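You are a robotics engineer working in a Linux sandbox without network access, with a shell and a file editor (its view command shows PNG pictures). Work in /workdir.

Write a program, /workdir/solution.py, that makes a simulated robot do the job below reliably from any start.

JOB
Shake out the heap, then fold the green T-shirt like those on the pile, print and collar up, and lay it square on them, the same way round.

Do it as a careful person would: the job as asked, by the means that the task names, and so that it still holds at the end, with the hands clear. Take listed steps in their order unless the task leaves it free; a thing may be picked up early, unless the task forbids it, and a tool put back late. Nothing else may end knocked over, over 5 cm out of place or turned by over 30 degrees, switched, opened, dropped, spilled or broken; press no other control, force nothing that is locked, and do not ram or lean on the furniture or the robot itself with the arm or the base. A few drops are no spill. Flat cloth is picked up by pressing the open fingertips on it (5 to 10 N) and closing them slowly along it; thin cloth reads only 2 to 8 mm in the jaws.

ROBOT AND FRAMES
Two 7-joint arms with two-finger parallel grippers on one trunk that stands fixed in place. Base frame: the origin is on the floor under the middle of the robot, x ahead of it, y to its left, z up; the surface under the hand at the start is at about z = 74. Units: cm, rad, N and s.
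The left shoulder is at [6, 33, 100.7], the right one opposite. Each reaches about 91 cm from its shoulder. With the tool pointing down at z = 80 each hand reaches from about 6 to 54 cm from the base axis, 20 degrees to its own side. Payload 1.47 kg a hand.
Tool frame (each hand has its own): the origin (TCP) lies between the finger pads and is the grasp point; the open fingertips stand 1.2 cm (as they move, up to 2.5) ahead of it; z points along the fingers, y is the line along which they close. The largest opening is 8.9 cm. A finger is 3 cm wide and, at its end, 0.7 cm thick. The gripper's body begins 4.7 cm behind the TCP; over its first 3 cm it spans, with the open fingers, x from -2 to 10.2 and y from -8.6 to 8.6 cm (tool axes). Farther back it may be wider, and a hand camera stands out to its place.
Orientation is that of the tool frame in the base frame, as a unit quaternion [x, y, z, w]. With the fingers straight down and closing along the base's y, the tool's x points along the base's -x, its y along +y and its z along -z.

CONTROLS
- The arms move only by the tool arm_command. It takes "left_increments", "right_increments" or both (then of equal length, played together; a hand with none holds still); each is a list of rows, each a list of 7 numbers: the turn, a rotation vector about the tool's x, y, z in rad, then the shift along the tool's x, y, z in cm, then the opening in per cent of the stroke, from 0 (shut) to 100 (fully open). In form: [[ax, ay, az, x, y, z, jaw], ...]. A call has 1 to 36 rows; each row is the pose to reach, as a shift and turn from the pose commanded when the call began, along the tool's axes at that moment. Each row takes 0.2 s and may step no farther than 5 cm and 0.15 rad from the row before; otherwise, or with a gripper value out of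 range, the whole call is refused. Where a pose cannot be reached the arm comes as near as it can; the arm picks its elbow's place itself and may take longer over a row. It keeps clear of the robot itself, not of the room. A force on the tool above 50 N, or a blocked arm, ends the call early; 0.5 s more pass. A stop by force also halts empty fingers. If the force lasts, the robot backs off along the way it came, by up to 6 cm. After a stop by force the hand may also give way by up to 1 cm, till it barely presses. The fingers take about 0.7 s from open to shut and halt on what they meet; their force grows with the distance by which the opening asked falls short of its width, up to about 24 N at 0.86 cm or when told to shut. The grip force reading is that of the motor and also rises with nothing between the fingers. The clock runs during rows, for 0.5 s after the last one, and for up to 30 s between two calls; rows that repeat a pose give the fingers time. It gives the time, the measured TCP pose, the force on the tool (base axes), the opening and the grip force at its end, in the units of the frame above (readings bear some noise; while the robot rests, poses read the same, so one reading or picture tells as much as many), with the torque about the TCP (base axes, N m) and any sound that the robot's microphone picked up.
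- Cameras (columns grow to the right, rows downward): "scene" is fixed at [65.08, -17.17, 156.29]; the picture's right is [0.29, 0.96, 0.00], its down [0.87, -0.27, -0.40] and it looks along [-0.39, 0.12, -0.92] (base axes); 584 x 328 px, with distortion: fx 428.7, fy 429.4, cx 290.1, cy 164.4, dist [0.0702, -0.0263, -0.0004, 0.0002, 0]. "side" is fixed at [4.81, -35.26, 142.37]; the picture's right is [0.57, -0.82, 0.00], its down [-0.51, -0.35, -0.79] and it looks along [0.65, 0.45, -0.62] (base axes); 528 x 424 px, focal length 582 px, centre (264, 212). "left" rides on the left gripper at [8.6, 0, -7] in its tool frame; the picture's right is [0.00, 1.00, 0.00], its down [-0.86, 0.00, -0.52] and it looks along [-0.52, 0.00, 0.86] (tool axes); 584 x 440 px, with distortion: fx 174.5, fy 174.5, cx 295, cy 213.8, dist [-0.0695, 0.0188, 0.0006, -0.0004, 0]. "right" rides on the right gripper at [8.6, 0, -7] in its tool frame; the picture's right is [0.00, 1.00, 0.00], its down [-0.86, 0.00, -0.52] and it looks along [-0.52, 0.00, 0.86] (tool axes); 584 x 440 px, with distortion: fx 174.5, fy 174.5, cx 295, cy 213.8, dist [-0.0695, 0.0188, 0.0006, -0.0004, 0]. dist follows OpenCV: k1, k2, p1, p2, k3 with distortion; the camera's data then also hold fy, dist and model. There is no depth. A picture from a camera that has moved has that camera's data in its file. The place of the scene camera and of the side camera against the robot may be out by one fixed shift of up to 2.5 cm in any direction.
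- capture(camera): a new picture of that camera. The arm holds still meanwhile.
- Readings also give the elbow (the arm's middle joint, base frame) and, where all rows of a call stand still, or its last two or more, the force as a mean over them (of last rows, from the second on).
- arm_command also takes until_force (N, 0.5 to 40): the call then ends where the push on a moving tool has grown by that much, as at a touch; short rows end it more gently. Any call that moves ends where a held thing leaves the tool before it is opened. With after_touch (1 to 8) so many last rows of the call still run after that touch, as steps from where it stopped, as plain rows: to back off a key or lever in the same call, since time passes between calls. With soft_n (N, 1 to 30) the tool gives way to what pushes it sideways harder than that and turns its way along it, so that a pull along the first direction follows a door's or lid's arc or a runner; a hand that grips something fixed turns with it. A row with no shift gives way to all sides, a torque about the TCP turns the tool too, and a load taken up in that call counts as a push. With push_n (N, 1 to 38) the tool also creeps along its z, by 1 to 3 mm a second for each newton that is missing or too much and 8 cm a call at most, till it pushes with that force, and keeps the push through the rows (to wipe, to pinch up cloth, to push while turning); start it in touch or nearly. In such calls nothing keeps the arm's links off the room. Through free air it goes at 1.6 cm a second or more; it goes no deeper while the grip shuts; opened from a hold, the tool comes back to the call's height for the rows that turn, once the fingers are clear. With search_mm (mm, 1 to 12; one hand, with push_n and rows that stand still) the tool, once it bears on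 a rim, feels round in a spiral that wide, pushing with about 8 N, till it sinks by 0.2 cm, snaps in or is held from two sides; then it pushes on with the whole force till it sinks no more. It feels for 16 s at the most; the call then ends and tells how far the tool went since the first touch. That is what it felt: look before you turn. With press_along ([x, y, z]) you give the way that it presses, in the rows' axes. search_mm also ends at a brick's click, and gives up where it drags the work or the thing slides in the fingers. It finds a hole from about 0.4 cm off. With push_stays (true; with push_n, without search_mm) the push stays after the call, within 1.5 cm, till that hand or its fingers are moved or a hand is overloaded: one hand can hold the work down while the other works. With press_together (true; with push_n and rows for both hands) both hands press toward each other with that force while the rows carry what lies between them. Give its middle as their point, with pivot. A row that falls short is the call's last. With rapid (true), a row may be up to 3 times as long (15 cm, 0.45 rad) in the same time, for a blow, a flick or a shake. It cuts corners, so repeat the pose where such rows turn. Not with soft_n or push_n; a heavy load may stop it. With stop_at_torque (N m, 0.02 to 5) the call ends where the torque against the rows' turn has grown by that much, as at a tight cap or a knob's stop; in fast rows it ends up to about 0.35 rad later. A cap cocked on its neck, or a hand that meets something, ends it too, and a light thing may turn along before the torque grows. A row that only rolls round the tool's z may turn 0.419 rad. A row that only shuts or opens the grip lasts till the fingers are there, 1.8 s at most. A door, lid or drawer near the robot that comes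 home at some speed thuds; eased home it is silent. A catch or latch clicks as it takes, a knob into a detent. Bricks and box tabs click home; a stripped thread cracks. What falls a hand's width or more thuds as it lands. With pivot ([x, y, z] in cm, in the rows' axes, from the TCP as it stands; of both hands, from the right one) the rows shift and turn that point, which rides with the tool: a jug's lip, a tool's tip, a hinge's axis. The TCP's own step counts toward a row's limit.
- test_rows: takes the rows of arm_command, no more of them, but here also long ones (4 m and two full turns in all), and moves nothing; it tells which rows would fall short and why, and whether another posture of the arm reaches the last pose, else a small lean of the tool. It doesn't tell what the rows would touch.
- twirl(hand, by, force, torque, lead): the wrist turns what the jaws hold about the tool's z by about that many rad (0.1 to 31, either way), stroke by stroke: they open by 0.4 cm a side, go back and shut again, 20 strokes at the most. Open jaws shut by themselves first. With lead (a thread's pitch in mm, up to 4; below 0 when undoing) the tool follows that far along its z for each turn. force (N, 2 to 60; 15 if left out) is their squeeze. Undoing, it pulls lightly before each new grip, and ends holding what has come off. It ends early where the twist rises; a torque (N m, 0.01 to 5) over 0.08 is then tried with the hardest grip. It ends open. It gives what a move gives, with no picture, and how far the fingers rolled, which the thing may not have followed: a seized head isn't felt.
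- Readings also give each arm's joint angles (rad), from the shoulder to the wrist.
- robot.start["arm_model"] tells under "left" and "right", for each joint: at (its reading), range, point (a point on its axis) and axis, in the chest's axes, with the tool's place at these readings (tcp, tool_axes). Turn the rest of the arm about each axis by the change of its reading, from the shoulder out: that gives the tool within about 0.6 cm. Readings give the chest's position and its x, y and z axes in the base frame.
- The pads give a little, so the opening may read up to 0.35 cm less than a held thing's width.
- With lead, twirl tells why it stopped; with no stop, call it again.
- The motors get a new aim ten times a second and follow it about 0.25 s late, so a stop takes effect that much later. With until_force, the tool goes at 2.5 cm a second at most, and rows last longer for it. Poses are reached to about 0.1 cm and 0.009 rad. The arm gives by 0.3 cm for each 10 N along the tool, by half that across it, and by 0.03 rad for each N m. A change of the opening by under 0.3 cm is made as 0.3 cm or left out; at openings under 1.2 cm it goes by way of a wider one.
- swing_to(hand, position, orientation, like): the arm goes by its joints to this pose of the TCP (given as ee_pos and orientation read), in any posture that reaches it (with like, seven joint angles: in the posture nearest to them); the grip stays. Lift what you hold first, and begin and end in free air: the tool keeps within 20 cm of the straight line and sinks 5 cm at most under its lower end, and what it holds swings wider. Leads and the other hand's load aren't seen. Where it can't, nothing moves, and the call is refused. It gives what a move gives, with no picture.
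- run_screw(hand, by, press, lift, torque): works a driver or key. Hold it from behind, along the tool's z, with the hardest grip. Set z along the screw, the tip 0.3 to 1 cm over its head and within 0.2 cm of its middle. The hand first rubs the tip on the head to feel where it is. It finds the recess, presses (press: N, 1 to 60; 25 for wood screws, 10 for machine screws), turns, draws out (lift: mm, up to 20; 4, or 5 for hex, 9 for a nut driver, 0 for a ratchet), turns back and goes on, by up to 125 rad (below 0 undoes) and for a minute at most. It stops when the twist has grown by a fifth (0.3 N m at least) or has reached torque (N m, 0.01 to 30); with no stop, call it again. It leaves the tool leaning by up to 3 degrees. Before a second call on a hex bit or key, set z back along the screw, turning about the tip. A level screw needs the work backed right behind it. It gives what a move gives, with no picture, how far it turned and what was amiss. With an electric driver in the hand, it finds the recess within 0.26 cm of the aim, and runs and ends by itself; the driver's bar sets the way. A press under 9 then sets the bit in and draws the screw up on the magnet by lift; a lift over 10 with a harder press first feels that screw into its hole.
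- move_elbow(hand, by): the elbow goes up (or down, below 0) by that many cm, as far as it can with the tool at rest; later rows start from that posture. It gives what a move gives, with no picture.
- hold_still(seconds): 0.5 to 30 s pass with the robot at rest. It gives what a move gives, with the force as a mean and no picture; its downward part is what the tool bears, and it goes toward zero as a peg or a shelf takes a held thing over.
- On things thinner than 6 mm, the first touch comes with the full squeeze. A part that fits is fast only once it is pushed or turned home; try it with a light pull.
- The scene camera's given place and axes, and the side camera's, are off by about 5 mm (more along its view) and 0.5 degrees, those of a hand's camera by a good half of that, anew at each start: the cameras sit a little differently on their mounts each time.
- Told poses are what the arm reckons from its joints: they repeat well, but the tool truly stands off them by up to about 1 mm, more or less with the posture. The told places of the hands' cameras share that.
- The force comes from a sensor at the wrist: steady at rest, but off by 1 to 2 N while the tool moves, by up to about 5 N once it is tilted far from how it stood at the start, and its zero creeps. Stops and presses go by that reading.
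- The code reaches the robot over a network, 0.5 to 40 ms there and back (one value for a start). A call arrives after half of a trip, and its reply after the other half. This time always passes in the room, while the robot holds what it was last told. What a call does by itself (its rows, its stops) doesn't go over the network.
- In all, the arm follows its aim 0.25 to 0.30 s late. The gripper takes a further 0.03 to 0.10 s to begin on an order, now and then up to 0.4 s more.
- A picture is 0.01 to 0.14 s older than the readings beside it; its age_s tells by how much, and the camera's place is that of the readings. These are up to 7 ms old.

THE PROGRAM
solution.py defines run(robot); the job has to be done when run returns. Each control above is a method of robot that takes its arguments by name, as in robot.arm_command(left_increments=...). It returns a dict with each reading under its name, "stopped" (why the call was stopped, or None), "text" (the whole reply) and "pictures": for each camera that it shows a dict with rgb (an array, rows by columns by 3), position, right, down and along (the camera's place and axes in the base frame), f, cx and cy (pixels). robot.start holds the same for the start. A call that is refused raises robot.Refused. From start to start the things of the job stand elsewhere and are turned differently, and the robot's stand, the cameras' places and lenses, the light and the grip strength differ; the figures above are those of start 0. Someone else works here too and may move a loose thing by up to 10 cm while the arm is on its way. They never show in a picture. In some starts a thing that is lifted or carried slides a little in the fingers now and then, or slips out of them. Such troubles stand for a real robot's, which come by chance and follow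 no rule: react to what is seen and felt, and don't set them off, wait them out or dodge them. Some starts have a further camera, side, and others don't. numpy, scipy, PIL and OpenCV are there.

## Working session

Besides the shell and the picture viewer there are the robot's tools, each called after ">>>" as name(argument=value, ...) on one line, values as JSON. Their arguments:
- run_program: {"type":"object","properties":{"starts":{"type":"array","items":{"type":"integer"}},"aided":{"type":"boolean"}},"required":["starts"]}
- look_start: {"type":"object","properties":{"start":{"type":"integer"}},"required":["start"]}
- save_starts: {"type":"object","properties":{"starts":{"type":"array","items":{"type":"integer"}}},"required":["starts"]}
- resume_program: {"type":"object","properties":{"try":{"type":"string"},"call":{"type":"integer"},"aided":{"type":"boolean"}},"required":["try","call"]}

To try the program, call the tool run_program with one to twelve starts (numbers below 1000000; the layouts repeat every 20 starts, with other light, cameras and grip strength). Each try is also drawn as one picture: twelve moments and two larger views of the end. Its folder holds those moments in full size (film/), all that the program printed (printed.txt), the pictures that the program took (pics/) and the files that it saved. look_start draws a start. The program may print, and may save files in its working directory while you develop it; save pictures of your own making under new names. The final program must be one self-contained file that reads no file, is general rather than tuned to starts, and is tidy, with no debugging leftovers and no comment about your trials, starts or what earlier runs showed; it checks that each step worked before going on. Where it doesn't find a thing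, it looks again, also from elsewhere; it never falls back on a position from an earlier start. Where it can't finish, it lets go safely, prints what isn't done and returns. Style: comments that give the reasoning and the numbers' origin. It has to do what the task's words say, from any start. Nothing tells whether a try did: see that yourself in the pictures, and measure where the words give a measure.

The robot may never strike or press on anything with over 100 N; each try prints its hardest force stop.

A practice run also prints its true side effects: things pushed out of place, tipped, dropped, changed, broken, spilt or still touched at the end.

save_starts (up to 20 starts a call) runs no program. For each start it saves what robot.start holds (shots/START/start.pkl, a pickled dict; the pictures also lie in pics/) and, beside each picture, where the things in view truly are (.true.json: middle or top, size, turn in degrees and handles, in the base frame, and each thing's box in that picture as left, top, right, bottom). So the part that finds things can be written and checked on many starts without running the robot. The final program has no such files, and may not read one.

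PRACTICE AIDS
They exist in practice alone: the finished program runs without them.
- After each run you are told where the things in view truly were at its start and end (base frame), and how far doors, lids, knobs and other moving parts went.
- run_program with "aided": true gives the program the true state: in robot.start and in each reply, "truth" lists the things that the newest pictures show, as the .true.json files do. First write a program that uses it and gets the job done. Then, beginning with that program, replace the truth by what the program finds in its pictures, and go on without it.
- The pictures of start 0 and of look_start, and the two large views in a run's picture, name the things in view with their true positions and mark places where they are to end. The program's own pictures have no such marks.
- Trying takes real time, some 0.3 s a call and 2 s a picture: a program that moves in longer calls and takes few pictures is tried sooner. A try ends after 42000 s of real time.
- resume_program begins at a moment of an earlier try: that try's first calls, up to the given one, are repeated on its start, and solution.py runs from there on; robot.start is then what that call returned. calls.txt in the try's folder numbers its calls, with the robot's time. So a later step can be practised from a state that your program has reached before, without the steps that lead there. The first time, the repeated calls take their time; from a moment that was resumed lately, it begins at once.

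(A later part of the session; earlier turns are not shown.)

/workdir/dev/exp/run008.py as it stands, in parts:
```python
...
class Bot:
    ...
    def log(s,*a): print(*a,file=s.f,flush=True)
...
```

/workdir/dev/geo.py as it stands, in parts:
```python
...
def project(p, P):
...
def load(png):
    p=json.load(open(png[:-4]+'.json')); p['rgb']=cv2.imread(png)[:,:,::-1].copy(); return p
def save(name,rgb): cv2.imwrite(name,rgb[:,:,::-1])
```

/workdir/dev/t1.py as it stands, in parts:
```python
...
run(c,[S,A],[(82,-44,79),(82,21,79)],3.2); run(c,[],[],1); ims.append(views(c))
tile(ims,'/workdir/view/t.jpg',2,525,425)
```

```bash
cd /workdir/dev; wc -l *.py; cat cloth.py; cat mock.py; cat render.py; cat m1.py; ls; which gcc g++ cc clang; python3 -c "import numba" 
```

```text
   28 arm.py
  217 cloth.py
   49 explib.py
   27 geo.py
  157 jit.py
   24 m1.py
  151 mock.py
   18 mock0.py
   12 montage.py
    7 orth.py
   60 render.py
   15 t1.py
   22 t2.py
   14 tile.py
  801 total
"""Rehearsal cloth: small-step XPBD T-shirt with self contact. Units cm, s."""
import numpy as np, cv2
from scipy.spatial import Delaunay
from jit import jit
HS=16383
@jit
def broad(X:'v',V:'v',nv:'n',T:'i',nt:'n',E:'i',ne:'n',R:'v',m:'s',horizon:'s',head:'i',nxt:'i',item:'i',LO:'v',HI:'v',VF:'i',EE:'i',cnt:'i',cap:'n'):
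    for i in range(HS+1): head[i]=-1
    k=0
    for t in range(nt):
        a=X[T[3*t]]; b=X[T[3*t+1]]; c=X[T[3*t+2]]
        lo=min(min(a,b),c)-m; hi=max(max(a,b),c)+m; LO[t]=lo; HI[t]=hi
        lo=(lo+500.)*0.4; hi=(hi+500.)*0.4
        for ix in range(int(vx(lo)),min(int(vx(hi)),int(vx(lo))+3)+1):
            for iy in range(int(vy(lo)),min(int(vy(hi)),int(vy(lo))+3)+1):
                for iz in range(int(vz(lo)),min(int(vz(hi)),int(vz(lo))+3)+1):
                    h=(ix*1009+iy*31+iz*7919)&HS; item[k]=t; nxt[k]=head[h]; head[h]=k; k+=1
    n=0
    for i in range(nv):
        p=X[i]; q=(p+500.)*0.4; k=head[(int(vx(q))*1009+int(vy(q))*31+int(vz(q))*7919)&HS]
        while k>=0:
            t=item[k]; k=nxt[k]
            if anygt(LO[t],p) or anygt(p,HI[t]): continue
            if T[3*t]==i or T[3*t+1]==i or T[3*t+2]==i: continue
            if n<cap: VF[2*n]=i; VF[2*n+1]=t; n+=1
    cnt[0]=n
    for i in range(HS+1): head[i]=-1
    n=0
    for e in range(ne):
        i0=E[2*e]; i1=E[2*e+1]; a=X[i0]; b=X[i1]; lo=min(a,b); hi=max(a,b); LO[e]=lo-m; HI[e]=hi+m
        q=((a+b)*0.5+500.)*0.4; cx=int(vx(q)); cy=int(vy(q)); cz=int(vz(q))
        for ix in range(cx-1,cx+2):
            for iy in range(cy-1,cy+2):
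                for iz in range(cz-1,cz+2):
                    k=head[(ix*1009+iy*31+iz*7919)&HS]
                    while k>=0:
                        t=k; k=nxt[k]
                        if anygt(LO[t],hi) or anygt(lo,HI[t]): continue
                        j0=E[2*t]; j1=E[2*t+1]
                        if j0==i0 or j0==i1 or j1==i0 or j1==i1: continue
                        c=X[j0]; d1=b-a; d2=X[j1]-c; r=a-c; aa=dot(d1,d1); ee=dot(d2,d2); f=dot(d2,r); cc=dot(d1,r); bb=dot(d1,d2)
                        u=min(max((bb*f-cc*ee)/(aa*ee-bb*bb+1e-6),0.),1.); w=min(max((bb*u+f)/ee,0.),1.); u=min(max((bb*w-cc)/aa,0.),1.)
                        r=r+d1*u-d2*w
                        if dot(r,r)<m*m and n<cap: EE[2*n]=e; EE[2*n+1]=t; n+=1
        h=(cx*1009+cy*31+cz*7919)&HS; nxt[e]=head[h]; head[h]=e
    cnt[1]=n
    return 0
@jit
def narrow(X:'v',V:'v',W:'f',T:'i',E:'i',VF:'i',EE:'i',cnt:'i',th:'s',hz:'s',CI:'i',CD:'v',cap:'n',off:'i'):
    n=0
    for k in range(cnt[0]):
        i=VF[2*k]; t=VF[2*k+1]*3; ia=T[t]; ib=T[t+1]; ic=T[t+2]
        a=X[ia]; e1=X[ib]-a; e2=X[ic]-a; p=X[i]-a; d11=dot(e1,e1); d12=dot(e1,e2); d22=dot(e2,e2); p1=dot(p,e1); p2=dot(p,e2)
        den=1./(d11*d22-d12*d12+1e-9); u=(d22*p1-d12*p2)*den; v=(d11*p2-d12*p1)*den; w=1.-u-v
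        if min(min(u,v),w)<-0.2: continue
        u=max(u,0.); v=max(v,0.); w=max(w,0.); den=1./(u+v+w); u*=den; v*=den; w*=den
        d=p-e1*u-e2*v; l=sqrt(dot(d,d))+1e-9; d=d/l
        r=V[i]-V[ia]*w-V[ib]*u-V[ic]*v
        if l>th+0.04+max(-dot(r,d),0.)*hz*1.5 or n>=cap: continue
        if off[i]+off[ia]+off[ib]+off[ic]>0: continue
        m=W[i]+W[ia]*w*w+W[ib]*u*u+W[ic]*v*v
        if m<0.03: continue
        CI[4*n]=i; CI[4*n+1]=ia; CI[4*n+2]=ib; CI[4*n+3]=ic; CD[2*n]=vec(1.,-w,-u,-v); CD[2*n+1]=vec(vx(d),vy(d),vz(d),1./m); n+=1
    for k in range(cnt[1]):
        t=EE[2*k]*2; i=E[t]; ia=E[t+1]; t=EE[2*k+1]*2; ib=E[t]; ic=E[t+1]
        a=X[i]; c=X[ib]; e1=X[ia]-a; e2=X[ic]-c; r=a-c; aa=dot(e1,e1); ee=dot(e2,e2); f=dot(e2,r); cc=dot(e1,r); bb=dot(e1,e2)
        u=(bb*f-cc*ee)/(aa*ee-bb*bb+1e-5); w=(bb*u+f)/ee
        if min(u,w)<-0.1 or max(u,w)>1.1: continue
        w=min(max(w,0.),1.); u=min(max((bb*w-cc)/aa,0.),1.)
        d=r+e1*u-e2*w; l=sqrt(dot(d,d))+1e-9; d=d/l; v=1.-u; z=1.-w
        r=V[i]*v+V[ia]*u-V[ib]*z-V[ic]*w
        if l>th+0.02+max(-dot(r,d),0.)*hz*1.5 or n>=cap: continue
        if off[i]+off[ia]+off[ib]+off[ic]>0: continue
        m=W[i]*v*v+W[ia]*u*u+W[ib]*z*z+W[ic]*w*w
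        if m<0.03: continue
        CI[4*n]=i; CI[4*n+1]=ia; CI[4*n+2]=ib; CI[4*n+3]=ic; CD[2*n]=vec(v,u,-z,-w); CD[2*n+1]=vec(vx(d),vy(d),vz(d),1./m); n+=1
    return n
@jit
def sub(X:'v',P:'v',V:'v',W:'f',nv:'n',E:'i',EL:'f',ne:'n',B:'i',BK:'v',BA:'f',nb:'n',CI:'i',CD:'v',nc:'n',BOX:'v',nbox:'n',h:'s',steps:'n',th:'s',mu:'s',mug:'s',damp:'s',soft:'s',al:'s',visc:'s'):
    g=vec(0.,0.,-981.)*h; up=vec(0.,0.,1.)
    for it in range(steps):
        for i in range(nv):
            v=V[i]
            if W[i]>0.: v=v*damp+g
            P[i]=X[i]; X[i]=X[i]+v*h
        for e in range(ne):
            i=E[2*e]; j=E[2*e+1]; a=X[i]; b=X[j]; d=a-b; l=sqrt(dot(d,d))+1e-9; c=l-EL[e]; wi=W[i]; wj=W[j]
            c=max(c,c*soft)
            d=d*(c/(l*(wi+wj+al))); X[i]=a-d*wi; X[j]=b+d*wj
        for e in range(nb):
            i=B[4*e]; j=B[4*e+1]; m=B[4*e+2]; n=B[4*e+3]; k=BK[e]; a=X[i]; b=X[j]; c=X[m]; d=X[n]
            k0=vx(k); k1=vy(k); k2=vz(k); k3=vw(k); q=(b-a)*k1+(c-a)*k2+(d-a)*k3; v=P[i]; v=q-((P[j]-v)*k1+(P[m]-v)*k2+(P[n]-v)*k3)
            q=(q+v*visc)*BA[e]
            X[i]=a-q*(k0*W[i]); X[j]=b-q*(k1*W[j]); X[m]=c-q*(k2*W[m]); X[n]=d-q*(k3*W[n])
        for e in range(nc):
            i=CI[4*e]; j=CI[4*e+1]; m=CI[4*e+2]; n=CI[4*e+3]; k=CD[2*e]; nn=CD[2*e+1]; a=X[i]; b=X[j]; c=X[m]; d=X[n]
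            k1=vy(k); k2=vz(k); k3=vw(k); q=(b-a)*k1+(c-a)*k2+(d-a)*k3; l=th-dot(q,nn)
            if l<=0.: continue
            v=P[i]; v=q-((P[j]-v)*k1+(P[m]-v)*k2+(P[n]-v)*k3); vn=dot(v,nn); l=min(l,max(-vn,0.)+0.002); v=v-nn*vn
            q=(nn*l-v*min(mu*l/(sqrt(dot(v,v))+1e-9),1.))*vw(nn); q=vec(vx(q),vy(q),vz(q))
            X[i]=a+q*(vx(k)*W[i]); X[j]=b+q*(k1*W[j]); X[m]=c+q*(k2*W[m]); X[n]=d+q*(k3*W[n])
        for i in range(nv):
            a=X[i]
            if W[i]>0. and vz(a)<6.:
                for e in range(nbox):
                    q=a-BOX[4*e]; k=BOX[4*e+1]; k0=BOX[4*e+2]; k1=cross(up,k0); q=vec(dot(q,k0),dot(q,k1),vz(q))
                    d=q-min(max(q,-k),k); l=dot(d,d)
                    if l>0.25: continue
                    l=sqrt(l)
                    if l<1e-6: nn=up; l=0.05
                    else: nn=(k0*vx(d)+k1*vy(d)+up*vz(d))/l; l=0.5-l
                    v=a-P[i]; vn=dot(v,nn); l=min(l,max(-vn,0.)+0.01); v=v-nn*vn
                    a=a+nn*l-v*min(mug*BOX[4*e+3]*l/(sqrt(dot(v,v))+1e-9),1.)
                X[i]=a
            V[i]=(a-P[i])/h
    return 0
@jit
def crossings(X:'v',T:'i',VF:'i',cnt:'i',NB:'i',NS:'i',off:'i'):
    n=0
    for k in range(cnt[0]):
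        i=VF[2*k]; t=VF[2*k+1]*3; ia=T[t]; ib=T[t+1]; ic=T[t+2]; a=X[ia]; e1=X[ib]-a; e2=X[ic]-a; nn=cross(e1,e2); p=X[i]-a; s=dot(p,nn)
        for q in range(NS[i],NS[i+1]):
            j=NB[q]
            if j==ia or j==ib or j==ic: continue
            r=X[j]-a; u=dot(r,nn)
            if u*s>=0.: continue
            r=p+(r-p)*(s/(s-u)); u=dot(cross(e1,r),nn); v=dot(cross(r,e2),nn)
            if u>0. and v>0. and u+v<dot(nn,nn):
                n+=1
                if abs(s)<abs(dot(X[j]-a,nn)): off[i]=1
                else: off[j]=1
    return n
# half outline (lateral, below the collar points)
HALF=dict(neck=(7.3,0.),sh=(20.5,7.6),S=(35.6,20.3),cuff=(27.3,31.6),pit=(23.3,29.5),hem=(23.6,64.))
def mesh(d=1.6):
    def seg(a,b,first=False):
        a,b=np.array(a),np.array(b); n=max(1,round(np.linalg.norm(b-a)/d)); return [a+(b-a)*t for t in np.arange(0 if first else 1,n+1)/n]
    H=HALF; top=seg(H['neck'],H['sh'],True)+seg(H['sh'],H['S']); cuff=seg(H['S'],H['cuff'])[:-1]; side=seg(H['cuff'],H['pit'],True)+seg(H['pit'],H['hem'])
    hem=seg(H['hem'],(-H['hem'][0],64.))[:-1]; mir=lambda L:[p*[-1,1] for p in L[::-1]]
    UV=[]; PAN=[]; T=[]; shared={}; TP=[]
    for pan,depth in ((0,7.5),(1,1.8)):
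        n=12 if pan==0 else 9; neck=[np.array([-7.3*np.cos(a),depth*np.sin(a)]) for a in (np.arange(1,n+2)*np.pi/(n+2) if pan==0 else np.arccos(1-2*np.arange(1,n)/n))]
        parts=[(top,1),(cuff,0),(side,1),(hem,0),(mir(side),1),(mir(cuff),0),(mir(top),1),(neck,0)]
        Bd=np.array([p for L,_ in parts for p in L]); sm=[k for L,k in parts for p in L]; poly=Bd.astype(np.float32)
        G=np.array([(i*d+(j%2)*d/2+pan*.5*d,j*d*.866+pan*.45) for j in range(50) for i in range(-26,26)])
        G=G[[cv2.pointPolygonTest(poly,tuple(map(float,p)),True)>.62*d for p in G]]
        Pt=np.vstack([Bd,G]); tri=Delaunay(Pt).simplices; tri=tri[[cv2.pointPolygonTest(poly,tuple(map(float,Pt[t].mean(0))),True)>.05 for t in tri]]
        ids=[]
        for k,p in enumerate(Pt):
            if k<len(sm) and sm[k]:
                key=tuple(np.round(p,3))
                if key not in shared: shared[key]=len(UV); UV.append(p); PAN.append(.5)
                ids.append(shared[key])
            else: ids.append(len(UV)); UV.append(p); PAN.append(pan)
        ids=np.array(ids); PANa=np.array(PAN)
        for t in ids[tri]:
            if pan==1 and (PANa[t]==.5).all(): continue
            T.append(t); TP.append(pan)
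    return np.array(UV),np.array(PAN),np.array(T,np.int32),np.array(TP)
class Cloth:
    def __init__(s,ell=1.25,mu=.5,mug=.5,damp=1.6,th=.26):
        s.UV,s.PAN,s.T,s.TP=mesh(); s.n=n=len(s.UV); s.h=1/2000; s.mu,s.mug,s.damp,s.th=mu,mug,damp,th
        U=s.UV; ed={}
        for k,t in enumerate(s.T):
            for a in range(3): ed.setdefault(tuple(sorted((t[a],t[(a+1)%3]))),[]).append((t[(a+2)%3],s.TP[k]))
        keys=list(ed); rs=np.random.RandomState(0); keys=[keys[i] for i in rs.permutation(len(keys))]
        s.E=np.array(keys,np.int32); s.EL=np.linalg.norm(U[s.E[:,0]]-U[s.E[:,1]],axis=1).astype(np.float32)
        cr=lambda a,b:abs(a[0]*b[1]-a[1]*b[0]); cot=lambda a,b:a@b/cr(a,b); B=[];K=[];A=[]
        for (i,j) in keys:
            o=ed[i,j]
            if len(o)!=2 or o[0][1]!=o[1][1]: continue
            m,q=o[0][0],o[1][0]; e=U[j]-U[i]
            c1,c2,c3,c4=cot(e,U[m]-U[i]),cot(e,U[q]-U[i]),cot(-e,U[m]-U[j]),cot(-e,U[q]-U[j])
            k=np.array([c3+c4,c1+c2,-c1-c3,-c2-c4]); ar=(cr(e,U[m]-U[i])+cr(e,U[q]-U[i]))/2
            kap=981*ell**3/ar/2.2*s.h**2; B.append((i,j,m,q)); K.append(k); A.append(kap/(1+kap*11*(k@k)))
        s.B=np.array(B,np.int32); s.BK=np.array(K,np.float32); s.BA=np.array(A,np.float32)
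        nb=[[] for _ in range(n)]
        for i,j in keys: nb[i].append(j); nb[j].append(i)
        s.NB=np.array(sum(nb,[]),np.int32); s.NS=np.cumsum([0]+[len(x) for x in nb]).astype(np.int32)
        s.X=np.zeros((n,4),np.float32); s.V=s.X.copy(); s.P=s.X.copy(); s.W=np.ones(n,np.float32); s.off=np.zeros(n,np.int32)
        s.pile=None; s.set_boxes(); s.tick=0; s.ncross=0; s.still=0
    O=np.array([50,0,74.])
    def set_boxes(s):
        bx=[((59,-16.7,74-4),(36,65.2,4),0,1),((-2,0,70),(20,46,4),0,1),((44.5,-65,74),(17.5,13.8,2.2),0,1)]
        if s.pile is not None: bx.append(((*s.pile[:2],74),(17.8,13.9,3.5),s.pile[2],1.2))
        s.BOX=np.array([[[*(np.array(c)-s.O),0],[*(np.array(h)-.42),0],[np.cos(a),np.sin(a),0,0],[m]*4] for c,h,a,m in bx],np.float32)
    @property
    def x(s): return s.X[:,:3]+s.O
    def flat(s,top,ang,face_up,z=74.35):
        """collar middle at top; hem lies in direction ang"""
        u=np.array([np.cos(ang),np.sin(ang)]); v=np.array([-u[1],u[0]])*(1 if face_up else -1)
        s.X[:,:2]=np.array(top)+s.UV[:,:1]*v+s.UV[:,1:]*u-s.O[:2]; s.X[:,2]=z-74+(.5-s.PAN)*.3*(1 if face_up else -1); s.V[:]=0; s.still=0
    def near(s,u,v,pan=None):
        d=np.linalg.norm(s.UV-[u,v],axis=1)
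        if pan is not None: d[s.PAN==1-pan]=99
        return int(np.argmin(d))
    def crossed(s): return crossings(s.X,s.T,WORK[5],WORK[7],s.NB,s.NS,np.zeros(s.n,np.int32))
    def step(s,pins=None):
        """20 ms; pins = (indices, world targets)"""
        s.W[:]=1; moving=False
        if pins is not None and len(pins[0]):
            s.W[pins[0]]=0; vp=(pins[1]-s.O-s.X[pins[0],:3])/.02; moving=np.abs(vp).max()>.05
        if moving: s.still=0
        if s.still>15: return
        w=WORK
        for k in range(5):
            if s.W.min()==0: s.V[pins[0],:3]=vp
            if k==0 or (k==3 and s.vmax>25):
                s.vmax=float(np.abs(s.V[:,:3]).max())
                broad(s.X,s.V,s.n,s.T,len(s.T),s.E,len(s.E),s.X,s.th+(.55 if s.vmax>10 else .3),0.,*w[:8],CAP)
                pass
            s.nc=narrow(s.X,s.V,s.W,s.T,s.E,w[5],w[6],w[7],s.th,.004,w[8],w[9],CAP,s.off)
            sub(s.X,s.P,s.V,s.W,s.n,s.E,s.EL,len(s.E),s.B,s.BK,s.BA,len(s.B),w[8],w[9],s.nc,s.BOX,len(s.BOX),s.h,8,s.th,s.mu,s.mug,1-s.damp*s.h,.08,.15,10.)
        s.still=s.still+1 if np.percentile(np.abs(s.V[:,:3]).max(1),99)<1.2 else 0
CAP=400000
WORK=[np.zeros(HS+1,np.int32),np.zeros(400000,np.int32),np.zeros(400000,np.int32),np.zeros((12000,4),np.float32),np.zeros((12000,4),np.float32),
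      np.zeros(2*CAP,np.int32),np.zeros(2*CAP,np.int32),np.zeros(2,np.int32),np.zeros(4*CAP,np.int32),np.zeros((2*CAP,4),np.float32)]
"""Rehearsal robot around cloth.py"""
import numpy as np, cv2, pickle, json, os, time
from scipy.spatial.transform import Rotation as Rot, Slerp
from cloth import Cloth
import render, geo
from arm import Arm, spheres
HANDS=('left','right'); LAY=json.load(open('/workdir/dev/layouts.json'))
tipd=lambda w:float(np.interp(w,[0,2,3,4,5,6,7,8.9],[2.47,2.56,2.54,2.47,2.35,2.15,1.9,1.24]))
class Hand: pass
class Mock:
    class Refused(Exception): pass
    def __init__(s,n,out,aided=True,init=None,pics=True,**kw):
        s.st=st=pickle.load(open('/workdir/shots/%d/start.pkl'%(n%20),'rb')); s.rs=np.random.RandomState(n); s.aided=aided; s.out=out; s.pics=pics; os.makedirs(out,exist_ok=True)
        s.c=c=Cloth(**kw); x,y,yaw=LAY[str(n%20)]; c.pile=(x,y,np.radians(yaw+90)); c.set_boxes(); s.t=0.; s.H={}; s.film=[]; s.warn=[]; s.calls=0; s.kine=False; s.slip=0.
        for h in HANDS:
            a=s.H[h]=Hand(); a.p=np.array(st[h+'_ee_pos'],float); a.R=Rot.from_quat(st[h+'_orientation']); a.aim=(a.p.copy(),a.R); a.f=(a.p.copy(),a.R); a.w=a.wa=8.88
            a.arm=Arm(h); a.arm.q=np.array(st[h+'_joint angles']); a.ids=None; a.pinch=None; a.layers=0; a.P=a.arm.fk(a.arm.q)[2]
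        s.cast=s.rs.uniform(.85,1.15,3)*s.rs.uniform(.8,1.2); s.rays={}
        (init or (lambda m:m.heap(n)))(s)
        s.start=dict(s.reading(),arm_model=st['arm_model'],pictures={k:s.picture(k) for k in st['pictures']})
    def heap(s,n):
        f='/workdir/dev/heaps/%d.npy'%(n%12); c=s.c
        if not os.path.exists(f):
            rs=np.random.RandomState(n%12); pile=c.pile; c.pile=None; c.set_boxes(); c.flat((85,-15),np.pi,rs.rand()<.5); i=rs.randint(c.n); ids=np.where(np.linalg.norm(c.UV-c.UV[i],axis=1)<1.7)[0]; p0=c.x[ids]; m=p0.mean(0)
< truncated lines 257-272 >
...(s):
        ids=[];tg=[]; c=s.c
        for h,a in s.H.items():
            k=.155; lerp=lambda A,B:(A[0]+(B[0]-A[0])*k,A[1]*Rot.from_rotvec((A[1].inv()*B[1]).as_rotvec()*k))
            a.f=lerp(a.f,a.aim); a.p,a.R=lerp((a.p,a.R),a.f); w0=a.w; a.w=max(a.w+np.clip(a.wa-a.w,-.25,.25),a.layers*.12 if a.wa<.3 else 0)
            if getattr(a,'push',False):
                dz=-np.clip(s.contact(a)-.15,-.1,.06); a.p=a.p+[0,0,dz]; a.f=(a.f[0]+[0,0,dz],a.f[1]); a.off+=dz; a.aim=(a.aim[0]+[0,0,dz],a.aim[1])
            if s.kine: a.layers=4*(a.wa<.3); continue
            if a.ids is not None and a.w>w0+1e-6 and a.w>a.layers*.12+.6: a.ids=a.pinch=None; a.layers=0; c.still=0
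            if a.ids is None and a.w<w0-1e-6 and a.wa<w0:
                L=a.R.inv().apply(c.x-a.p); T=tipd(w0); low=s.contact(a)<.6
                if low:
                    z=a.R.as_matrix()[:,2]; e=np.cross(a.R.as_matrix()[:,1],[0,0,1.]); e/=np.linalg.norm(e); tip=a.p+z*T; g=np.cross([0,0,1.],e); g*=np.sign(g@a.R.as_matrix()[:,1])
                    d=c.x-tip; u,v=d@e,d@g; m=(np.abs(u)<1.6)&(np.abs(v)<w0/2+.5)&(d[:,2]<4)
                    if (m&(np.abs(v)>w0/2-2.2)).sum()>=2: a.ids=np.where(m)[0]; a.pinch=(u[m],v[m],d[m,2],w0/2+.5,e,g,c.x[m,2]-np.array([s.floor(p) for p in c.x[m]])); a.mode='table'
                elif a.w<3.5 or ((np.abs(L[:,0])<1.6)&(np.abs(np.abs(L[:,1])-w0/2)<.4)&(L[:,2]<T)&(L[:,2]>-2)).any() or a.w<1:
                    m=(np.abs(L[:,0])<1.7)&(np.abs(L[:,1])<w0/2+.3)&(L[:,2]<T+.3)&(L[:,2]>-3)
                    if m.sum()>=1 and a.wa<w0: a.ids=np.where(m)[0]; a.pinch=(L[m],w0/2+.3); a.mode='air'
                if a.ids is not None:
                    a.layers=max(1,len(a.ids)/(3.2 if a.mode=='air' else 5)); a.loc=None
                    U=c.UV[a.ids]; s.grips=getattr(s,'grips',[])+[(round(s.t,1),h,a.mode,len(U),U.mean(0).round(1).tolist(),float(np.ptp(U,axis=0).max().round(1)))]; print('   grip',s.grips[-1],flush=True)
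            if a.ids is not None:
                if a.loc is None or a.w<w0-1e-6:
                    if a.mode=='table':
                        u,v,dz,W,e,g,hz=a.pinch; k=min(1,max(a.w,.9)/2/(W-.5)); tip=a.p+a.R.as_matrix()[:,2]*tipd(a.w); r=np.sqrt(1-k*k); hz=np.minimum(hz,1.5)
                        top=v[np.argmin(np.abs(v))]; one=(v.min()>-W+2.2)|(v.max()<W-2.2)
                        rise=(W-np.abs(v))*r*.9
                        P=tip+u[:,None]*e+(v*k+np.sign(v)*np.minimum(np.abs(v),1)*hz*r*.6)[:,None]*g; P[:,2]+=dz+rise
                        a.loc=a.R.inv().apply(P-a.p)
                    else:
                        L,W=a.pinch; a.loc=L.copy(); k=max(a.w/2,.5); a.loc[:,1]=np.clip(L[:,1],-k,k) if np.ptp(L[:,1])>2*k+9 else (L[:,1]-L[:,1].mean())*min(1,2*k/(np.ptp(L[:,1])+1e-6))+np.clip(L[:,1].mean(),-k+.5,k-.5)
                ids.append(a.ids); tg.append(a.p+a.R.apply(a.loc))
        if not s.kine: c.step((np.concatenate(ids),np.vstack(tg)) if ids else None)
        s.t+=.02
    def check(s,poses):
        S={}; short=None
        for h,a in s.H.items():
            p,R=poses.get(h,a.aim)
            if h in poses:
                q,ep,er,P=a.arm.ik(p,R.as_matrix())
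                if ep>.3 or er>.03: short='%s out of reach by %.1f cm %.2f rad at %s q %s'%(h,ep,er,p.round(0),q.round(1))
                a.arm.q=q; a.P=P
                if max(abs(q[4]),abs(q[6]))>2.8: s.near[h+' j5/j7 limit']=min(3.05-max(abs(q[4]),abs(q[6])),s.near.get(h+' j5/j7 limit',9))
                if q[5]<.3: s.near[h+' j6']=min(q[5],s.near.get(h+' j6',9))
            X=S[h]=spheres(p,R.as_matrix(),a.P,a.w); B=X[2:]
            for name,gap in (('table',np.where(B[:,0]>19,B[:,2]-B[:,3]-74,9).min()),('wall',min((95.5-B[:,0]-B[:,3]).min(),(56-B[:,1]-B[:,3]).min())),
                ('bottles',(np.linalg.norm(X[:,:3]-np.clip(X[:,:3],[29.5,-79,74],[34.5,-54,91]),axis=1)-X[:,3]).min()),('glasses',(np.linalg.norm(X[:,:3]-np.clip(X[:,:3],[27,-79,74],[45,-54,82]),axis=1)-X[:,3]).min()),
                ('trunk',(np.linalg.norm(X[:12,:3]-np.clip(X[:12,:3],[-8,-8,60],[8,8,150]),axis=1)-X[:12,3]).min())):
                if gap<.5: s.near[h+' '+name]=min(gap,s.near.get(h+' '+name,9))
        D=np.linalg.norm(S['left'][:,None,:3]-S['right'][None,:,:3],axis=2)-S['left'][:,None,3]-S['right'][None,:,3]
        if D.min()<1.5: s.near['arms']=min(D.min(),s.near.get('arms',9))
        return short
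    def arm_command(s,left_increments=None,right_increments=None,rapid=False,push_n=None,until_force=None,**kw):
        rows={h:np.array(r,float) for h,r in (('left',left_increments),('right',right_increments)) if r is not None}; n=len(next(iter(rows.values()))); s.calls+=1; s.near={}; text=''
        if not 1<=n<=36 or any(len(r)!=n for r in rows.values()) or (rapid and push_n): raise s.Refused('rows')
        T={}
        for h,r in rows.items():
            a=s.H[h]; p,R=a.aim; T[h]=[(p,R,a.wa)]+[(p+R.apply(x[3:6]),R*Rot.from_rotvec(x[:3]),x[6]*.0888) for x in r]; k=3 if rapid else 1; a.push=bool(push_n); a.off=0.
            for A,B in zip(T[h],T[h][1:]):
                rv=(A[1].inv()*B[1]).as_rotvec()
                if np.linalg.norm(A[0]-B[0])>5*k+1e-6 or np.linalg.norm(rv)>(.15*k if np.abs(rv[:2]).max()>1e-3 else max(.419,.15*k))+1e-6 or not 0<=B[2]<=8.8801: raise s.Refused('step')
        for i in range(n):
            short=s.check({h:t[i+1][:2] for h,t in T.items()})
            if short and not text: s.note(short); text='out of reach'
            for k in range(1,11):
                for h,t in T.items():
                    a=s.H[h]; A,B=t[i],t[i+1]; a.aim=(A[0]+(B[0]-A[0])*k/10+[0,0,a.off],A[1]*Rot.from_rotvec((A[1].inv()*B[1]).as_rotvec()*k/10)); a.wa=B[2]
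                s.tick()
        for k in range(25): s.tick()
        for h in rows:
            a=s.H[h]; a.push=False
            if s.contact(a)<-.6: s.note(h,'digs in by %.1f'%-s.contact(a))
        for k in range(6): s.tick()
        for k,g in s.near.items(): s.note('near',k,'%.1f'%g)
        s.snap(); return dict(s.reading(),text=text)
    def snap(s,label=''):
        if s.kine: return
        im=render.views(s.c,'%d t%.1f %s'%(s.calls,s.t,label))
        for a,col in zip(s.H.values(),((255,0,0),(0,0,255))): cv2.circle(im,(int((50-a.p[1])*5),int((100-a.p[0])*5)),4,col,1)
        cv2.imwrite('%s/f%03d.jpg'%(s.out,s.calls),im)
    def swing_to(s,hand,position,orientation,like=None):
        a=s.H[hand]; a.aim=a.f=(np.array(position,float),Rot.from_quat(orientation)); a.p,a.R=a.aim; a.arm.q=np.array(like,float); a.arm.q,ep,er,a.P=a.arm.ik(a.p,a.R.as_matrix(),n=100); s.calls+=1; return s.hold_still(2)
    def hold_still(s,seconds):
        for k in range(int(seconds/.02)): s.tick()
        return s.reading()
    def truth(s):
        c=s.c; x=c.x; px,py,a=c.pile
        return [dict(name='green t-shirt',centre=x.mean(0).round(1).tolist(),own_corners=[x[c.near(*u)].round(1).tolist() for u in((-23.6,64),(23.6,64),(35.6,20.3),(-35.6,20.3))],neck=((x[c.near(0,1.8,1)]+x[c.near(0,7.5,0)]+x[c.near(7.3,0)]*.5+x[c.near(-7.3,0)]*.5)/3).round(1).tolist(),lies_open=0,top_z=float(x[:,2].max())),
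                dict(name='folded green t-shirt',centre=[px,py,76.9],size=[28.6,37.2,2],yaw=np.degrees(a)-90)]
    def reading(s):
        r=dict(t=round(s.t,2),stopped=None,text='',pictures={})
        for h,a in s.H.items():
            r.update({h+'_ee_pos':a.aim[0].round(2).tolist(),h+'_orientation':a.aim[1].as_quat().round(4).tolist(),h+'_ft_force':[0,0,0],h+'_grip_width':round(a.w,2),h+'_grip_force':24. if a.wa<.3 else 0.,h+'_joint angles':a.arm.q.round(2).tolist(),h+'_elbow':a.P[3].tolist()})
        if s.aided: r['truth']=s.truth()
        return r
    def picture(s,cam):
        p={k:v for k,v in s.st['pictures'][cam].items() if k!='rgb'}; h,w=s.st['pictures'][cam]['rgb'].shape[:2]
        if cam in HANDS:
            a=s.H[cam]; p.update(position=a.p+a.R.apply([8.6,0,-7]),right=a.R.apply([0,1,0]),down=a.R.apply([-.857,0,-.515]),along=a.R.apply([-.515,0,.857]))
        if not s.pics: p['rgb']=np.zeros((h,w,3),np.uint8); return p
        import scenery; p['rgb']=scenery.shoot(s,cam,p,w,h); return p
    def capture(s,camera):
        if camera not in s.st['pictures']: raise s.Refused('camera')
        s.calls+=1; r=dict(stopped=None,text='',pictures={camera:s.picture(camera)}); p=r['pictures'][camera]
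        if s.pics:
            f='%s/%03d_%s'%(s.out,s.calls,camera); geo.save(f+'.png',p['rgb']); json.dump({k:np.asarray(v).tolist() for k,v in p.items() if k!='rgb'},open(f+'.json','w'))
        if s.aided: r['truth']=s.truth()
        return r
    def score(s):
        """extent of the shirt in the pile's frame"""
        c=s.c; x,y,a=c.pile; d=c.x[:,:2]-[x,y]; u=d@[np.cos(a),np.sin(a)]; v=d@[-np.sin(a),np.cos(a)]; k=c.near(0,1.8,1)
        return 'u %.1f..%.1f v %.1f..%.1f neck (%.1f %.1f) z %.1f..%.1f cross %d'%(u.min(),u.max(),v.min(),v.max(),u[k],v[k],c.x[:,2].min(),c.x[:,2].max(),c.crossed())
import numpy as np, cv2
from jit import jit
from geo import project
@jit
def raster(P:'v',T:'i',nt:'n',Z:'f',OUT:'v',w:'n',h:'n'):
    for t in range(nt):
        a=P[T[3*t]]; b=P[T[3*t+1]]; c=P[T[3*t+2]]; lo=min(min(a,b),c); hi=max(max(a,b),c)
        if vx(lo)<-5000. or vx(hi)-vx(lo)>400. or vy(hi)-vy(lo)>400.: continue
        e1=b-a; e2=c-a; d=vz(cross(e1,e2))
        if abs(d)<1e-9: continue
        for y in range(max(int(vy(lo)),0),min(int(vy(hi))+2,h)):
            for x in range(max(int(vx(lo)),0),min(int(vx(hi))+2,w)):
                p=vec(float(x),float(y),0.)-a; u=vz(cross(p,e2))/d; v=vz(cross(e1,p))/d
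                if u<0. or v<0. or u+v>1.: continue
                z=vz(a+e1*u+e2*v); k=y*w+x
                if z<Z[k]: Z[k]=z; OUT[k]=vec(float(t),u,v,z)
    return 0
def draw(P,T,w,h,Z=None):
    P4=np.zeros((len(P),4),np.float32); P4[:,:3]=P; Z=np.full((h,w),1e9,np.float32) if Z is None else Z; O=np.full((h,w,4),-1,np.float32)
    raster(P4,np.ascontiguousarray(T,np.int32),len(T),Z,O,w,h); return O,Z
GREEN=np.array([52,92,70.])
def texture(front):
    s=8; im=np.empty((68*s,76*s,3),np.float32); im[:]=GREEN; q=lambda L:np.int32([[(u+38)*s,(v+1)*s] for u,v in L])
    d=7.5 if front else 1.8
    cv2.polylines(im,[q([(-8.2*np.cos(a),(d+1)*np.sin(a)) for a in np.linspace(0,np.pi,20)])],False,tuple(GREEN*.85),2*s)
    if front:
        cv2.fillPoly(im,[q([(-2.2,15),(2.2,15),(2.2,17),(3.5,16.8),(3.3,20.5),(0,26.3),(-3.3,20.5),(-3.5,16.8),(-2.2,17)])],(205,190,125))
        cv2.putText(im,'BRACKENHOP',(int((38-7.9)*s),int(30.9*s)),0,.62,(215,215,205),3); cv2.putText(im,'HOMEBREW CLUB',(int((38-7.6)*s),int(33.4*s)),0,.46,(190,175,115),1)
    return cv2.GaussianBlur(im,(0,0),1)
TEX=[texture(1),texture(0)]
def shade(c,O,view):
    """colours of the pixels that show cloth"""
    m=O[...,0]>=0; t=O[m,0].astype(int); u,v=O[m,1:2],O[m,2:3]; T=c.T[t]; x=c.x
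    mix=lambda A:A[T[:,0]]*(1-u-v)+A[T[:,1]]*u+A[T[:,2]]*v
    fn=np.cross(x[c.T[:,1]]-x[c.T[:,0]],x[c.T[:,2]]-x[c.T[:,0]]); fn/=np.linalg.norm(fn,axis=1,keepdims=True)+1e-9
    vn=np.zeros((c.n,3))
    for k in range(3): np.add.at(vn,c.T[:,k],fn*np.where((c.PAN[c.T[:,k]]==.5)&(c.TP==1),0,1)[:,None])
    n=mix(vn); n/=np.linalg.norm(n,axis=1,keepdims=True)+1e-9; eye=view-mix(x) if np.ndim(view) else np.array([0,0,1.])
    n*=np.sign((n*eye).sum(1,keepdims=True)); uv=np.clip(((mix(c.UV)+[38,1])*8).astype(int),0,[607,543])
    outside=((fn[t]*eye).sum(1)<0)==(c.TP[t]==0)
    col=np.where(((c.TP[t]==0)&outside)[:,None],TEX[0][uv[:,1],uv[:,0]],TEX[1][uv[:,1],uv[:,0]])
    return m,col*(.66+.3*n[:,2:]+.14*(n@[.5,.6,0])[:,None])
def views(c,label='',sc=5,win=((15,100),(-55,50))):
    """top view with height shading, front and side view"""
    x=c.x; (x0,x1),(y0,y1)=win; w,h=int((y1-y0)*sc),int((x1-x0)*sc)
    O,Z=draw(np.c_[(y1-x[:,1])*sc,(x1-x[:,0])*sc,-x[:,2]],c.T,w,h); im=np.full((h,w,3),150.,np.float32)
    if c.pile is not None:
        a=c.pile[2]; R=np.array([[np.cos(a),-np.sin(a)],[np.sin(a),np.cos(a)]]); p=np.array([[1,1],[1,-1],[-1,-1],[-1,1]])*[18.3,14]@R.T+c.pile[:2]
        pp=[np.int32(np.c_[(y1-p[:,1])*sc,(x1-p[:,0])*sc])]; cv2.fillPoly(im,pp,(110,110,160))
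    m,col=shade(c,O,0); im[m]=col*1.5; H=np.where(m,-Z,74).astype(np.float32); im*=np.clip(1+np.clip(H-cv2.GaussianBlur(H,(0,0),3),-.6,.3)*.9,.3,1.3)[...,None]
    if c.pile is not None: cv2.polylines(im,pp,True,(255,0,0),1)
    im=np.clip(im,0,255).astype(np.uint8)
    for v in range(20,100,10): cv2.putText(im,str(v),(0,int((x1-v)*sc)+3),0,.3,(0,0,0))
    for v in range(-50,50,10): cv2.putText(im,str(v),(int((y1-v)*sc)-6,h-2),0,.3,(0,0,0))
    if x[:,2].max()>92:
        ctr=x.mean(0); zt=x[:,2].max()+3; k=0
        for P,eye,ww in ((np.c_[(ctr[1]-x[:,1]+40)*3,(zt-x[:,2])*3,x[:,0]],ctr-[1e3,0,0],240),(np.c_[(x[:,0]-ctr[0]+20)*3,(zt-x[:,2])*3,x[:,1]],ctr-[0,1e3,0],120)):
            O,Z=draw(P,c.T,ww,240); sub=np.full((240,ww,3),200.); m,col=shade(c,O,eye); sub[m]=col*2; Zs=np.where(m,Z,Z[m].max() if m.any() else 0).astype(np.float32)
            sub*=np.clip(1-np.clip(Zs-cv2.GaussianBlur(Zs,(0,0),2),0,1)*.6*m,.3,1)[...,None]; im[:240,w-360+k:w-360+k+ww]=np.clip(sub,0,255)[:h]; k+=ww
    cv2.putText(im,label,(18,14),0,.45,(255,255,0),1); return im[:,:,::-1].copy()
import sys,os,glob,numpy as np,pickle,time
sys.path.insert(0,'/workdir/dev')
from mock import *; from tile import tile
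exec(open('/workdir/dev/exp/lib.py').read()); exec(open('/workdir/dev/exp/j1.py').read())
name=sys.argv[1]; n=int(sys.argv[2]); stages=sys.argv[3]; V=dict(BASE,**eval('dict(%s)'%(sys.argv[4] if len(sys.argv)>4 else ''))); out='/tmp/m/'+name
os.system('rm -rf '+out); os.makedirs(out); os.chdir(out)
def init(m):
    c=m.c
    if 'src' in V: c.X[:]=np.load('/tmp/m/%s.npy'%V['src'])
    elif stages[0]=='u': c.flat((85,-28),np.pi,0); c.X[:,2]+=4
    elif stages[0]=='h': c.flat((94,-16),np.pi,0); c.X[:,2]+=4
    else: c.flat((24,-12),0,1); c.X[:,2]+=4
    for k in range(60): c.step()
m=Mock(n,out,init=init,pics=False,**V.get('kw',{})); b=Bot(m); t0=time.time()
r=pickle.load(open('/tmp/m/%s.pkl'%V['src'],'rb')) if 'src' in V else None
for s in stages:
    if s=='u': unfold(b,V)
    if s=='s': sleeves(b,V)
    if s=='h': hem(b,V)
    if s=='t': r=tuck(b,V)
    if s=='j': jfinal(b,V,*r); print(m.score())
    pickle.dump(r,open('/tmp/m/%s_%s.pkl'%(name,s),'wb')); np.save('/tmp/m/%s_%s.npy'%(name,s),m.c.X)
print('sim %.0f real %.0f'%(m.t,time.time()-t0),'cross',m.c.crossed())
F=sorted(glob.glob('f*.jpg')); F=[F[i] for i in V['show'] if i<len(F)] if 'show' in V else F; tile([cv2.imread(f) for f in F],'/workdir/view/%s.jpg'%name,5,400,324)
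arm.py
cloth.py
exp
explib.py
geo.py
jit.py
layouts.json
m1.py
mock.py
mock0.py
montage.py
orth.py
render.py
sl.sh
slog.sh
t1.py
t2.py
tile.pywhich: no gcc in (/usr/local/sbin:/usr/local/bin:/usr/sbin:/usr/bin:/sbin:/bin)
which: no g++ in (/usr/local/sbin:/usr/local/bin:/usr/sbin:/usr/bin:/sbin:/bin)
which: no cc in (/usr/local/sbin:/usr/local/bin:/usr/sbin:/usr/bin:/sbin:/bin)
which: no clang in (/usr/local/sbin:/usr/local/bin:/usr/sbin:/usr/bin:/sbin:/bin)
Traceback (most recent call last):
  File "<string>", line 1, in <module>
    import numba
ModuleNotFoundError: No module named 'numba'
```

```bash
cd /workdir; cat > /tmp/col.py <<'EOF'
import sys; sys.path.insert(0,'/workdir/dev')
from geo import *
LAY=json.load(open('dev/layouts.json'))
def samp(p,P):
    uv=project(p,np.array(P,float)); ok=(uv[:,0]>2)&(uv[:,0]<580)&(uv[:,1]>2)&(uv[:,1]<225)
    if not ok.any(): return None
    im=cv2.blur(p['rgb'],(3,3)); return np.median(im[uv[ok,1].astype(int),uv[ok,0].astype(int)],0)
ch=lambda c:(np.log((c[1]+4)/(c[0]+4)),np.log((c[1]+4)/(c[2]+4)))
for n in range(20):
    st=pickle.load(open('shots/%d/start.pkl'%n,'rb')); x,y,yaw=LAY[str(n)]; out=[]
    for cam in ('left','right'):
        p=st['pictures'][cam]; t=samp(p,[(a,b,74) for a in (30,35,40) for b in (-40,-30,-20,-10,0)]); g=samp(p,[(x+a,y+b,77) for a in (-12,-6,0) for b in (-10,-8)])
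        out.append('%s f%.0f T%s %.2f %.2f'%(cam[0],p['f'],t.astype(int),*ch(t))+(' G%s %.2f %.2f'%(g.astype(int),*ch(g)) if g is not None else ''))
    print(n,*out)
EOF
python3 /tmp/col.py; grep "^cap" runs/008_start18/log.txt | sed -n '4,9p' | cut -c1-200; python3 - <<'EOF'
import json
for f in ('003_left','004_right'): print(json.load(open('/workdir/runs/008_start18/pics/%s.json'%f)))
EOF
```

```text
0 l f174 T[161 154 139] -0.04 0.10 G[53 76 57] 0.35 0.27 r f174 T[120 118 108] -0.02 0.09 G[49 64 52] 0.26 0.20
1 l f174 T[130 135 138] 0.04 -0.02 G[44 71 60] 0.44 0.15 r f174 T[115 128 131] 0.10 -0.02 G[47 72 65] 0.40 0.10
2 l f174 T[148 147 142] -0.01 0.03 G[50 75 60] 0.38 0.21 r f174 T[147 153 148] 0.04 0.03 G[55 82 68] 0.38 0.18
3 l f174 T[164 179 176] 0.09 0.02 G[56 93 77] 0.47 0.17 r f174 T[163 172 167] 0.05 0.03 G[64 92 79] 0.35 0.14
4 l f174 T[138 136 127] -0.01 0.07 G[44 67 53] 0.38 0.21 r f174 T[126 120 106] -0.05 0.12 G[55 70 55] 0.23 0.22
5 l f174 T[133 129 118] -0.03 0.09 G[42 64 49] 0.39 0.25 r f174 T[121 119 109] -0.02 0.08 G[47 67 52] 0.33 0.24
6 l f174 T[144 142 134] -0.01 0.06 G[47 72 57] 0.41 0.23 r f174 T[128 131 124] 0.02 0.05 G[60 80 68] 0.27 0.15
7 l f174 T[152 162 162] 0.06 0.00 G[49 79 66] 0.45 0.16 r f174 T[144 144 138] 0.00 0.04 G[56 76 65] 0.29 0.15
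8 l f174 T[116 117 114] 0.01 0.03 G[40 64 52] 0.42 0.19 r f174 T[130 132 126] 0.01 0.05 G[47 71 58] 0.38 0.20
9 l f174 T[152 159 157] 0.04 0.01 G[53 84 70] 0.43 0.17 r f174 T[157 161 155] 0.02 0.04 G[67 94 80] 0.33 0.15
10 l f174 T[164 172 174] 0.05 -0.01 G[57 91 78] 0.45 0.15 r f174 T[197 205 206] 0.04 -0.00 G[ 86 123 110] 0.34 0.11
11 l f174 T[136 134 128] -0.01 0.04 G[43 64 51] 0.38 0.21 r f174 T[136 139 137] 0.02 0.01 G[57 79 69] 0.31 0.13
12 l f174 T[157 156 155] -0.01 0.01 G[52 79 66] 0.39 0.17 r f174 T[140 149 158] 0.06 -0.06 G[56 83 78] 0.36 0.06
13 l f174 T[133 140 141] 0.05 -0.00 G[42 69 58] 0.45 0.16 r f174 T[120 125 124] 0.04 0.01 G[46 69 60] 0.38 0.13
14 l f174 T[151 153 147] 0.01 0.04 G[49 75 60] 0.41 0.21 r f174 T[156 160 154] 0.02 0.04 G[68 94 80] 0.30 0.15
15 l f174 T[151 160 162] 0.06 -0.01 G[48 79 68] 0.46 0.14 r f174 T[142 150 149] 0.05 0.01 G[55 82 71] 0.38 0.14
16 l f174 T[157 162 159] 0.03 0.02 G[54 86 71] 0.44 0.18 r f174 T[138 143 140] 0.03 0.02 G[58 84 72] 0.35 0.15
17 l f174 T[147 148 140] 0.01 0.05 G[50 77 61] 0.41 0.22 r f174 T[194 204 200] 0.05 0.02 G[ 89 127 109] 0.34 0.15
18 l f174 T[157 163 155] 0.04 0.05 G[52 81 66] 0.41 0.20 r f174 T[157 158 151] 0.01 0.04 G[64 91 76] 0.33 0.17
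19 l f174 T[153 153 148] 0.00 0.03 G[50 75 62] 0.39 0.19 r f174 T[186 188 180] 0.01 0.04 G[ 78 102  89] 0.26 0.14
cap right scene side [[[50.7, -1.2, 84.8], [55.9, 12.0, 107.3], [53.2, 5.3, 162.4], [51.3, 11.2, 93.0]], [61.9, 3.7, 126.3], 0.07, 163.2]
cap right scene side [[[49.8, 1.8, 84.4], [57.7, 12.7, 107.5], [53.3, 5.3, 162.5], [53.0, 13.2, 93.0]], [60.8, 2.6, 126.3], 0.07, 163.3]
cap right scene side [[[50.4, 0.5, 84.6], [57.1, 12.5, 107.5], [53.3, 5.3, 162.5], [52.5, 12.5, 93.1]], [61.3, 3.0, 126.3], 0.07, 163.3]
cap right side [[[50.3, 0.9, 84.6], [57.3, 12.6, 107.4], [53.3, 5.3, 162.4], [52.7, 12.7, 93.0]], [61.2, 2.9, 126.3], 0.07, 163.3]
cap right [[[50.2, 1.3, 85.2], [57.4, 12.1, 107.4], [53.3, 5.3, 162.4], [52.6, 12.4, 93.0]], [61.3, 2.6, 126.3], 0.07, 163.2]
cap left right scene side [[[39.7, -41.4, 121.3], [43.5, -9.7, 91.1], [40.0, 34.9, 120.5], [40.4, -14.9, 75.4]], [40.5, 20.1, 88.0], 0.12, 124.0]
{'position': [28.63, 6.5, 125.74], 'right': [-0.1684, 0.9854, -0.0258], 'down': [0.7627, 0.1468, 0.6299], 'along': [0.6244, 0.0864, -0.7763], 'f': 174.5, 'cx': 295.0, 'cy': 213.8, 'fy': 174.5, 'dist': [-0.0695, 0.0188, 0.0006, -0.0004, 0], 'model': 'radial', 'age_s': 0.044}
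{'position': [29.99, -27.04, 125.92], 'right': [0.5703, 0.8174, 0.0813], 'down': [0.6197, -0.4931, 0.6106], 'along': [0.5392, -0.2979, -0.7878], 'f': 174.5, 'cx': 295.0, 'cy': 213.8, 'fy': 174.5, 'dist': [-0.0695, 0.0188, 0.0006, -0.0004, 0], 'model': 'radial', 'age_s': 0.024}
```

```bash
cd /workdir; cat > /tmp/pr.py <<'EOF'
import sys,glob; sys.path.insert(0,'/workdir/dev')
from geo import *
LAY=json.load(open('dev/layouts.json')); s=14
def cut(p,c,a,z):
    e=np.array([np.cos(a),np.sin(a)]); n=np.array([-e[1],e[0]]); U,V=np.meshgrid(22-np.arange(44*s)/s,18-np.arange(36*s)/s,indexing='ij')
    P=np.concatenate([c+U[...,None]*e+V[...,None]*n,np.full(U.shape+(1,),z)],-1); uv=project(p,P).astype(np.float32); return cv2.remap(p['rgb'],uv[...,0],uv[...,1],cv2.INTER_CUBIC).astype(float)
def g(im):
    im=np.clip(im*1.2,0,255).astype(np.uint8).copy()
    for u in range(-20,22,2): cv2.line(im,(0,(22-u)*s),(12 if u%10 else 504,(22-u)*s),(255,0,0),1); cv2.putText(im,str(u),(14,(22-u)*s+4),0,.35,(255,255,0))
    for v in range(-16,18,2): cv2.line(im,((18-v)*s,0),((18-v)*s,12 if v%10 else 616),(255,0,0),1)
    return im
A=[];B=[]
for n in range(20):
    st=pickle.load(open('shots/%d/start.pkl'%n,'rb')); x,y,yaw=LAY[str(n)]
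    A.append(cut(st['pictures']['side'],np.array([x,y]),np.radians(yaw+90),77.1))
    B.append(cut(st['pictures']['left'],np.array([x,y]),np.radians(yaw+90),77.1))
P='runs/008_start18/pics/'
ims=[g(np.median(B,0)),g(cut(load(P+'003_left.png'),np.array([50.6,28.1]),np.radians(-3),77.1)),g(cut(load(P+'101_left.png'),np.array([57.2,-4.4]),np.radians(168),74.8)),g(cut(load(P+'076_left.png'),np.array([49.,-1]),np.radians(169),74.4))]
save('view/t.jpg',np.hstack(ims))
EOF
python3 /tmp/pr.py
```

```text
(no output)
```

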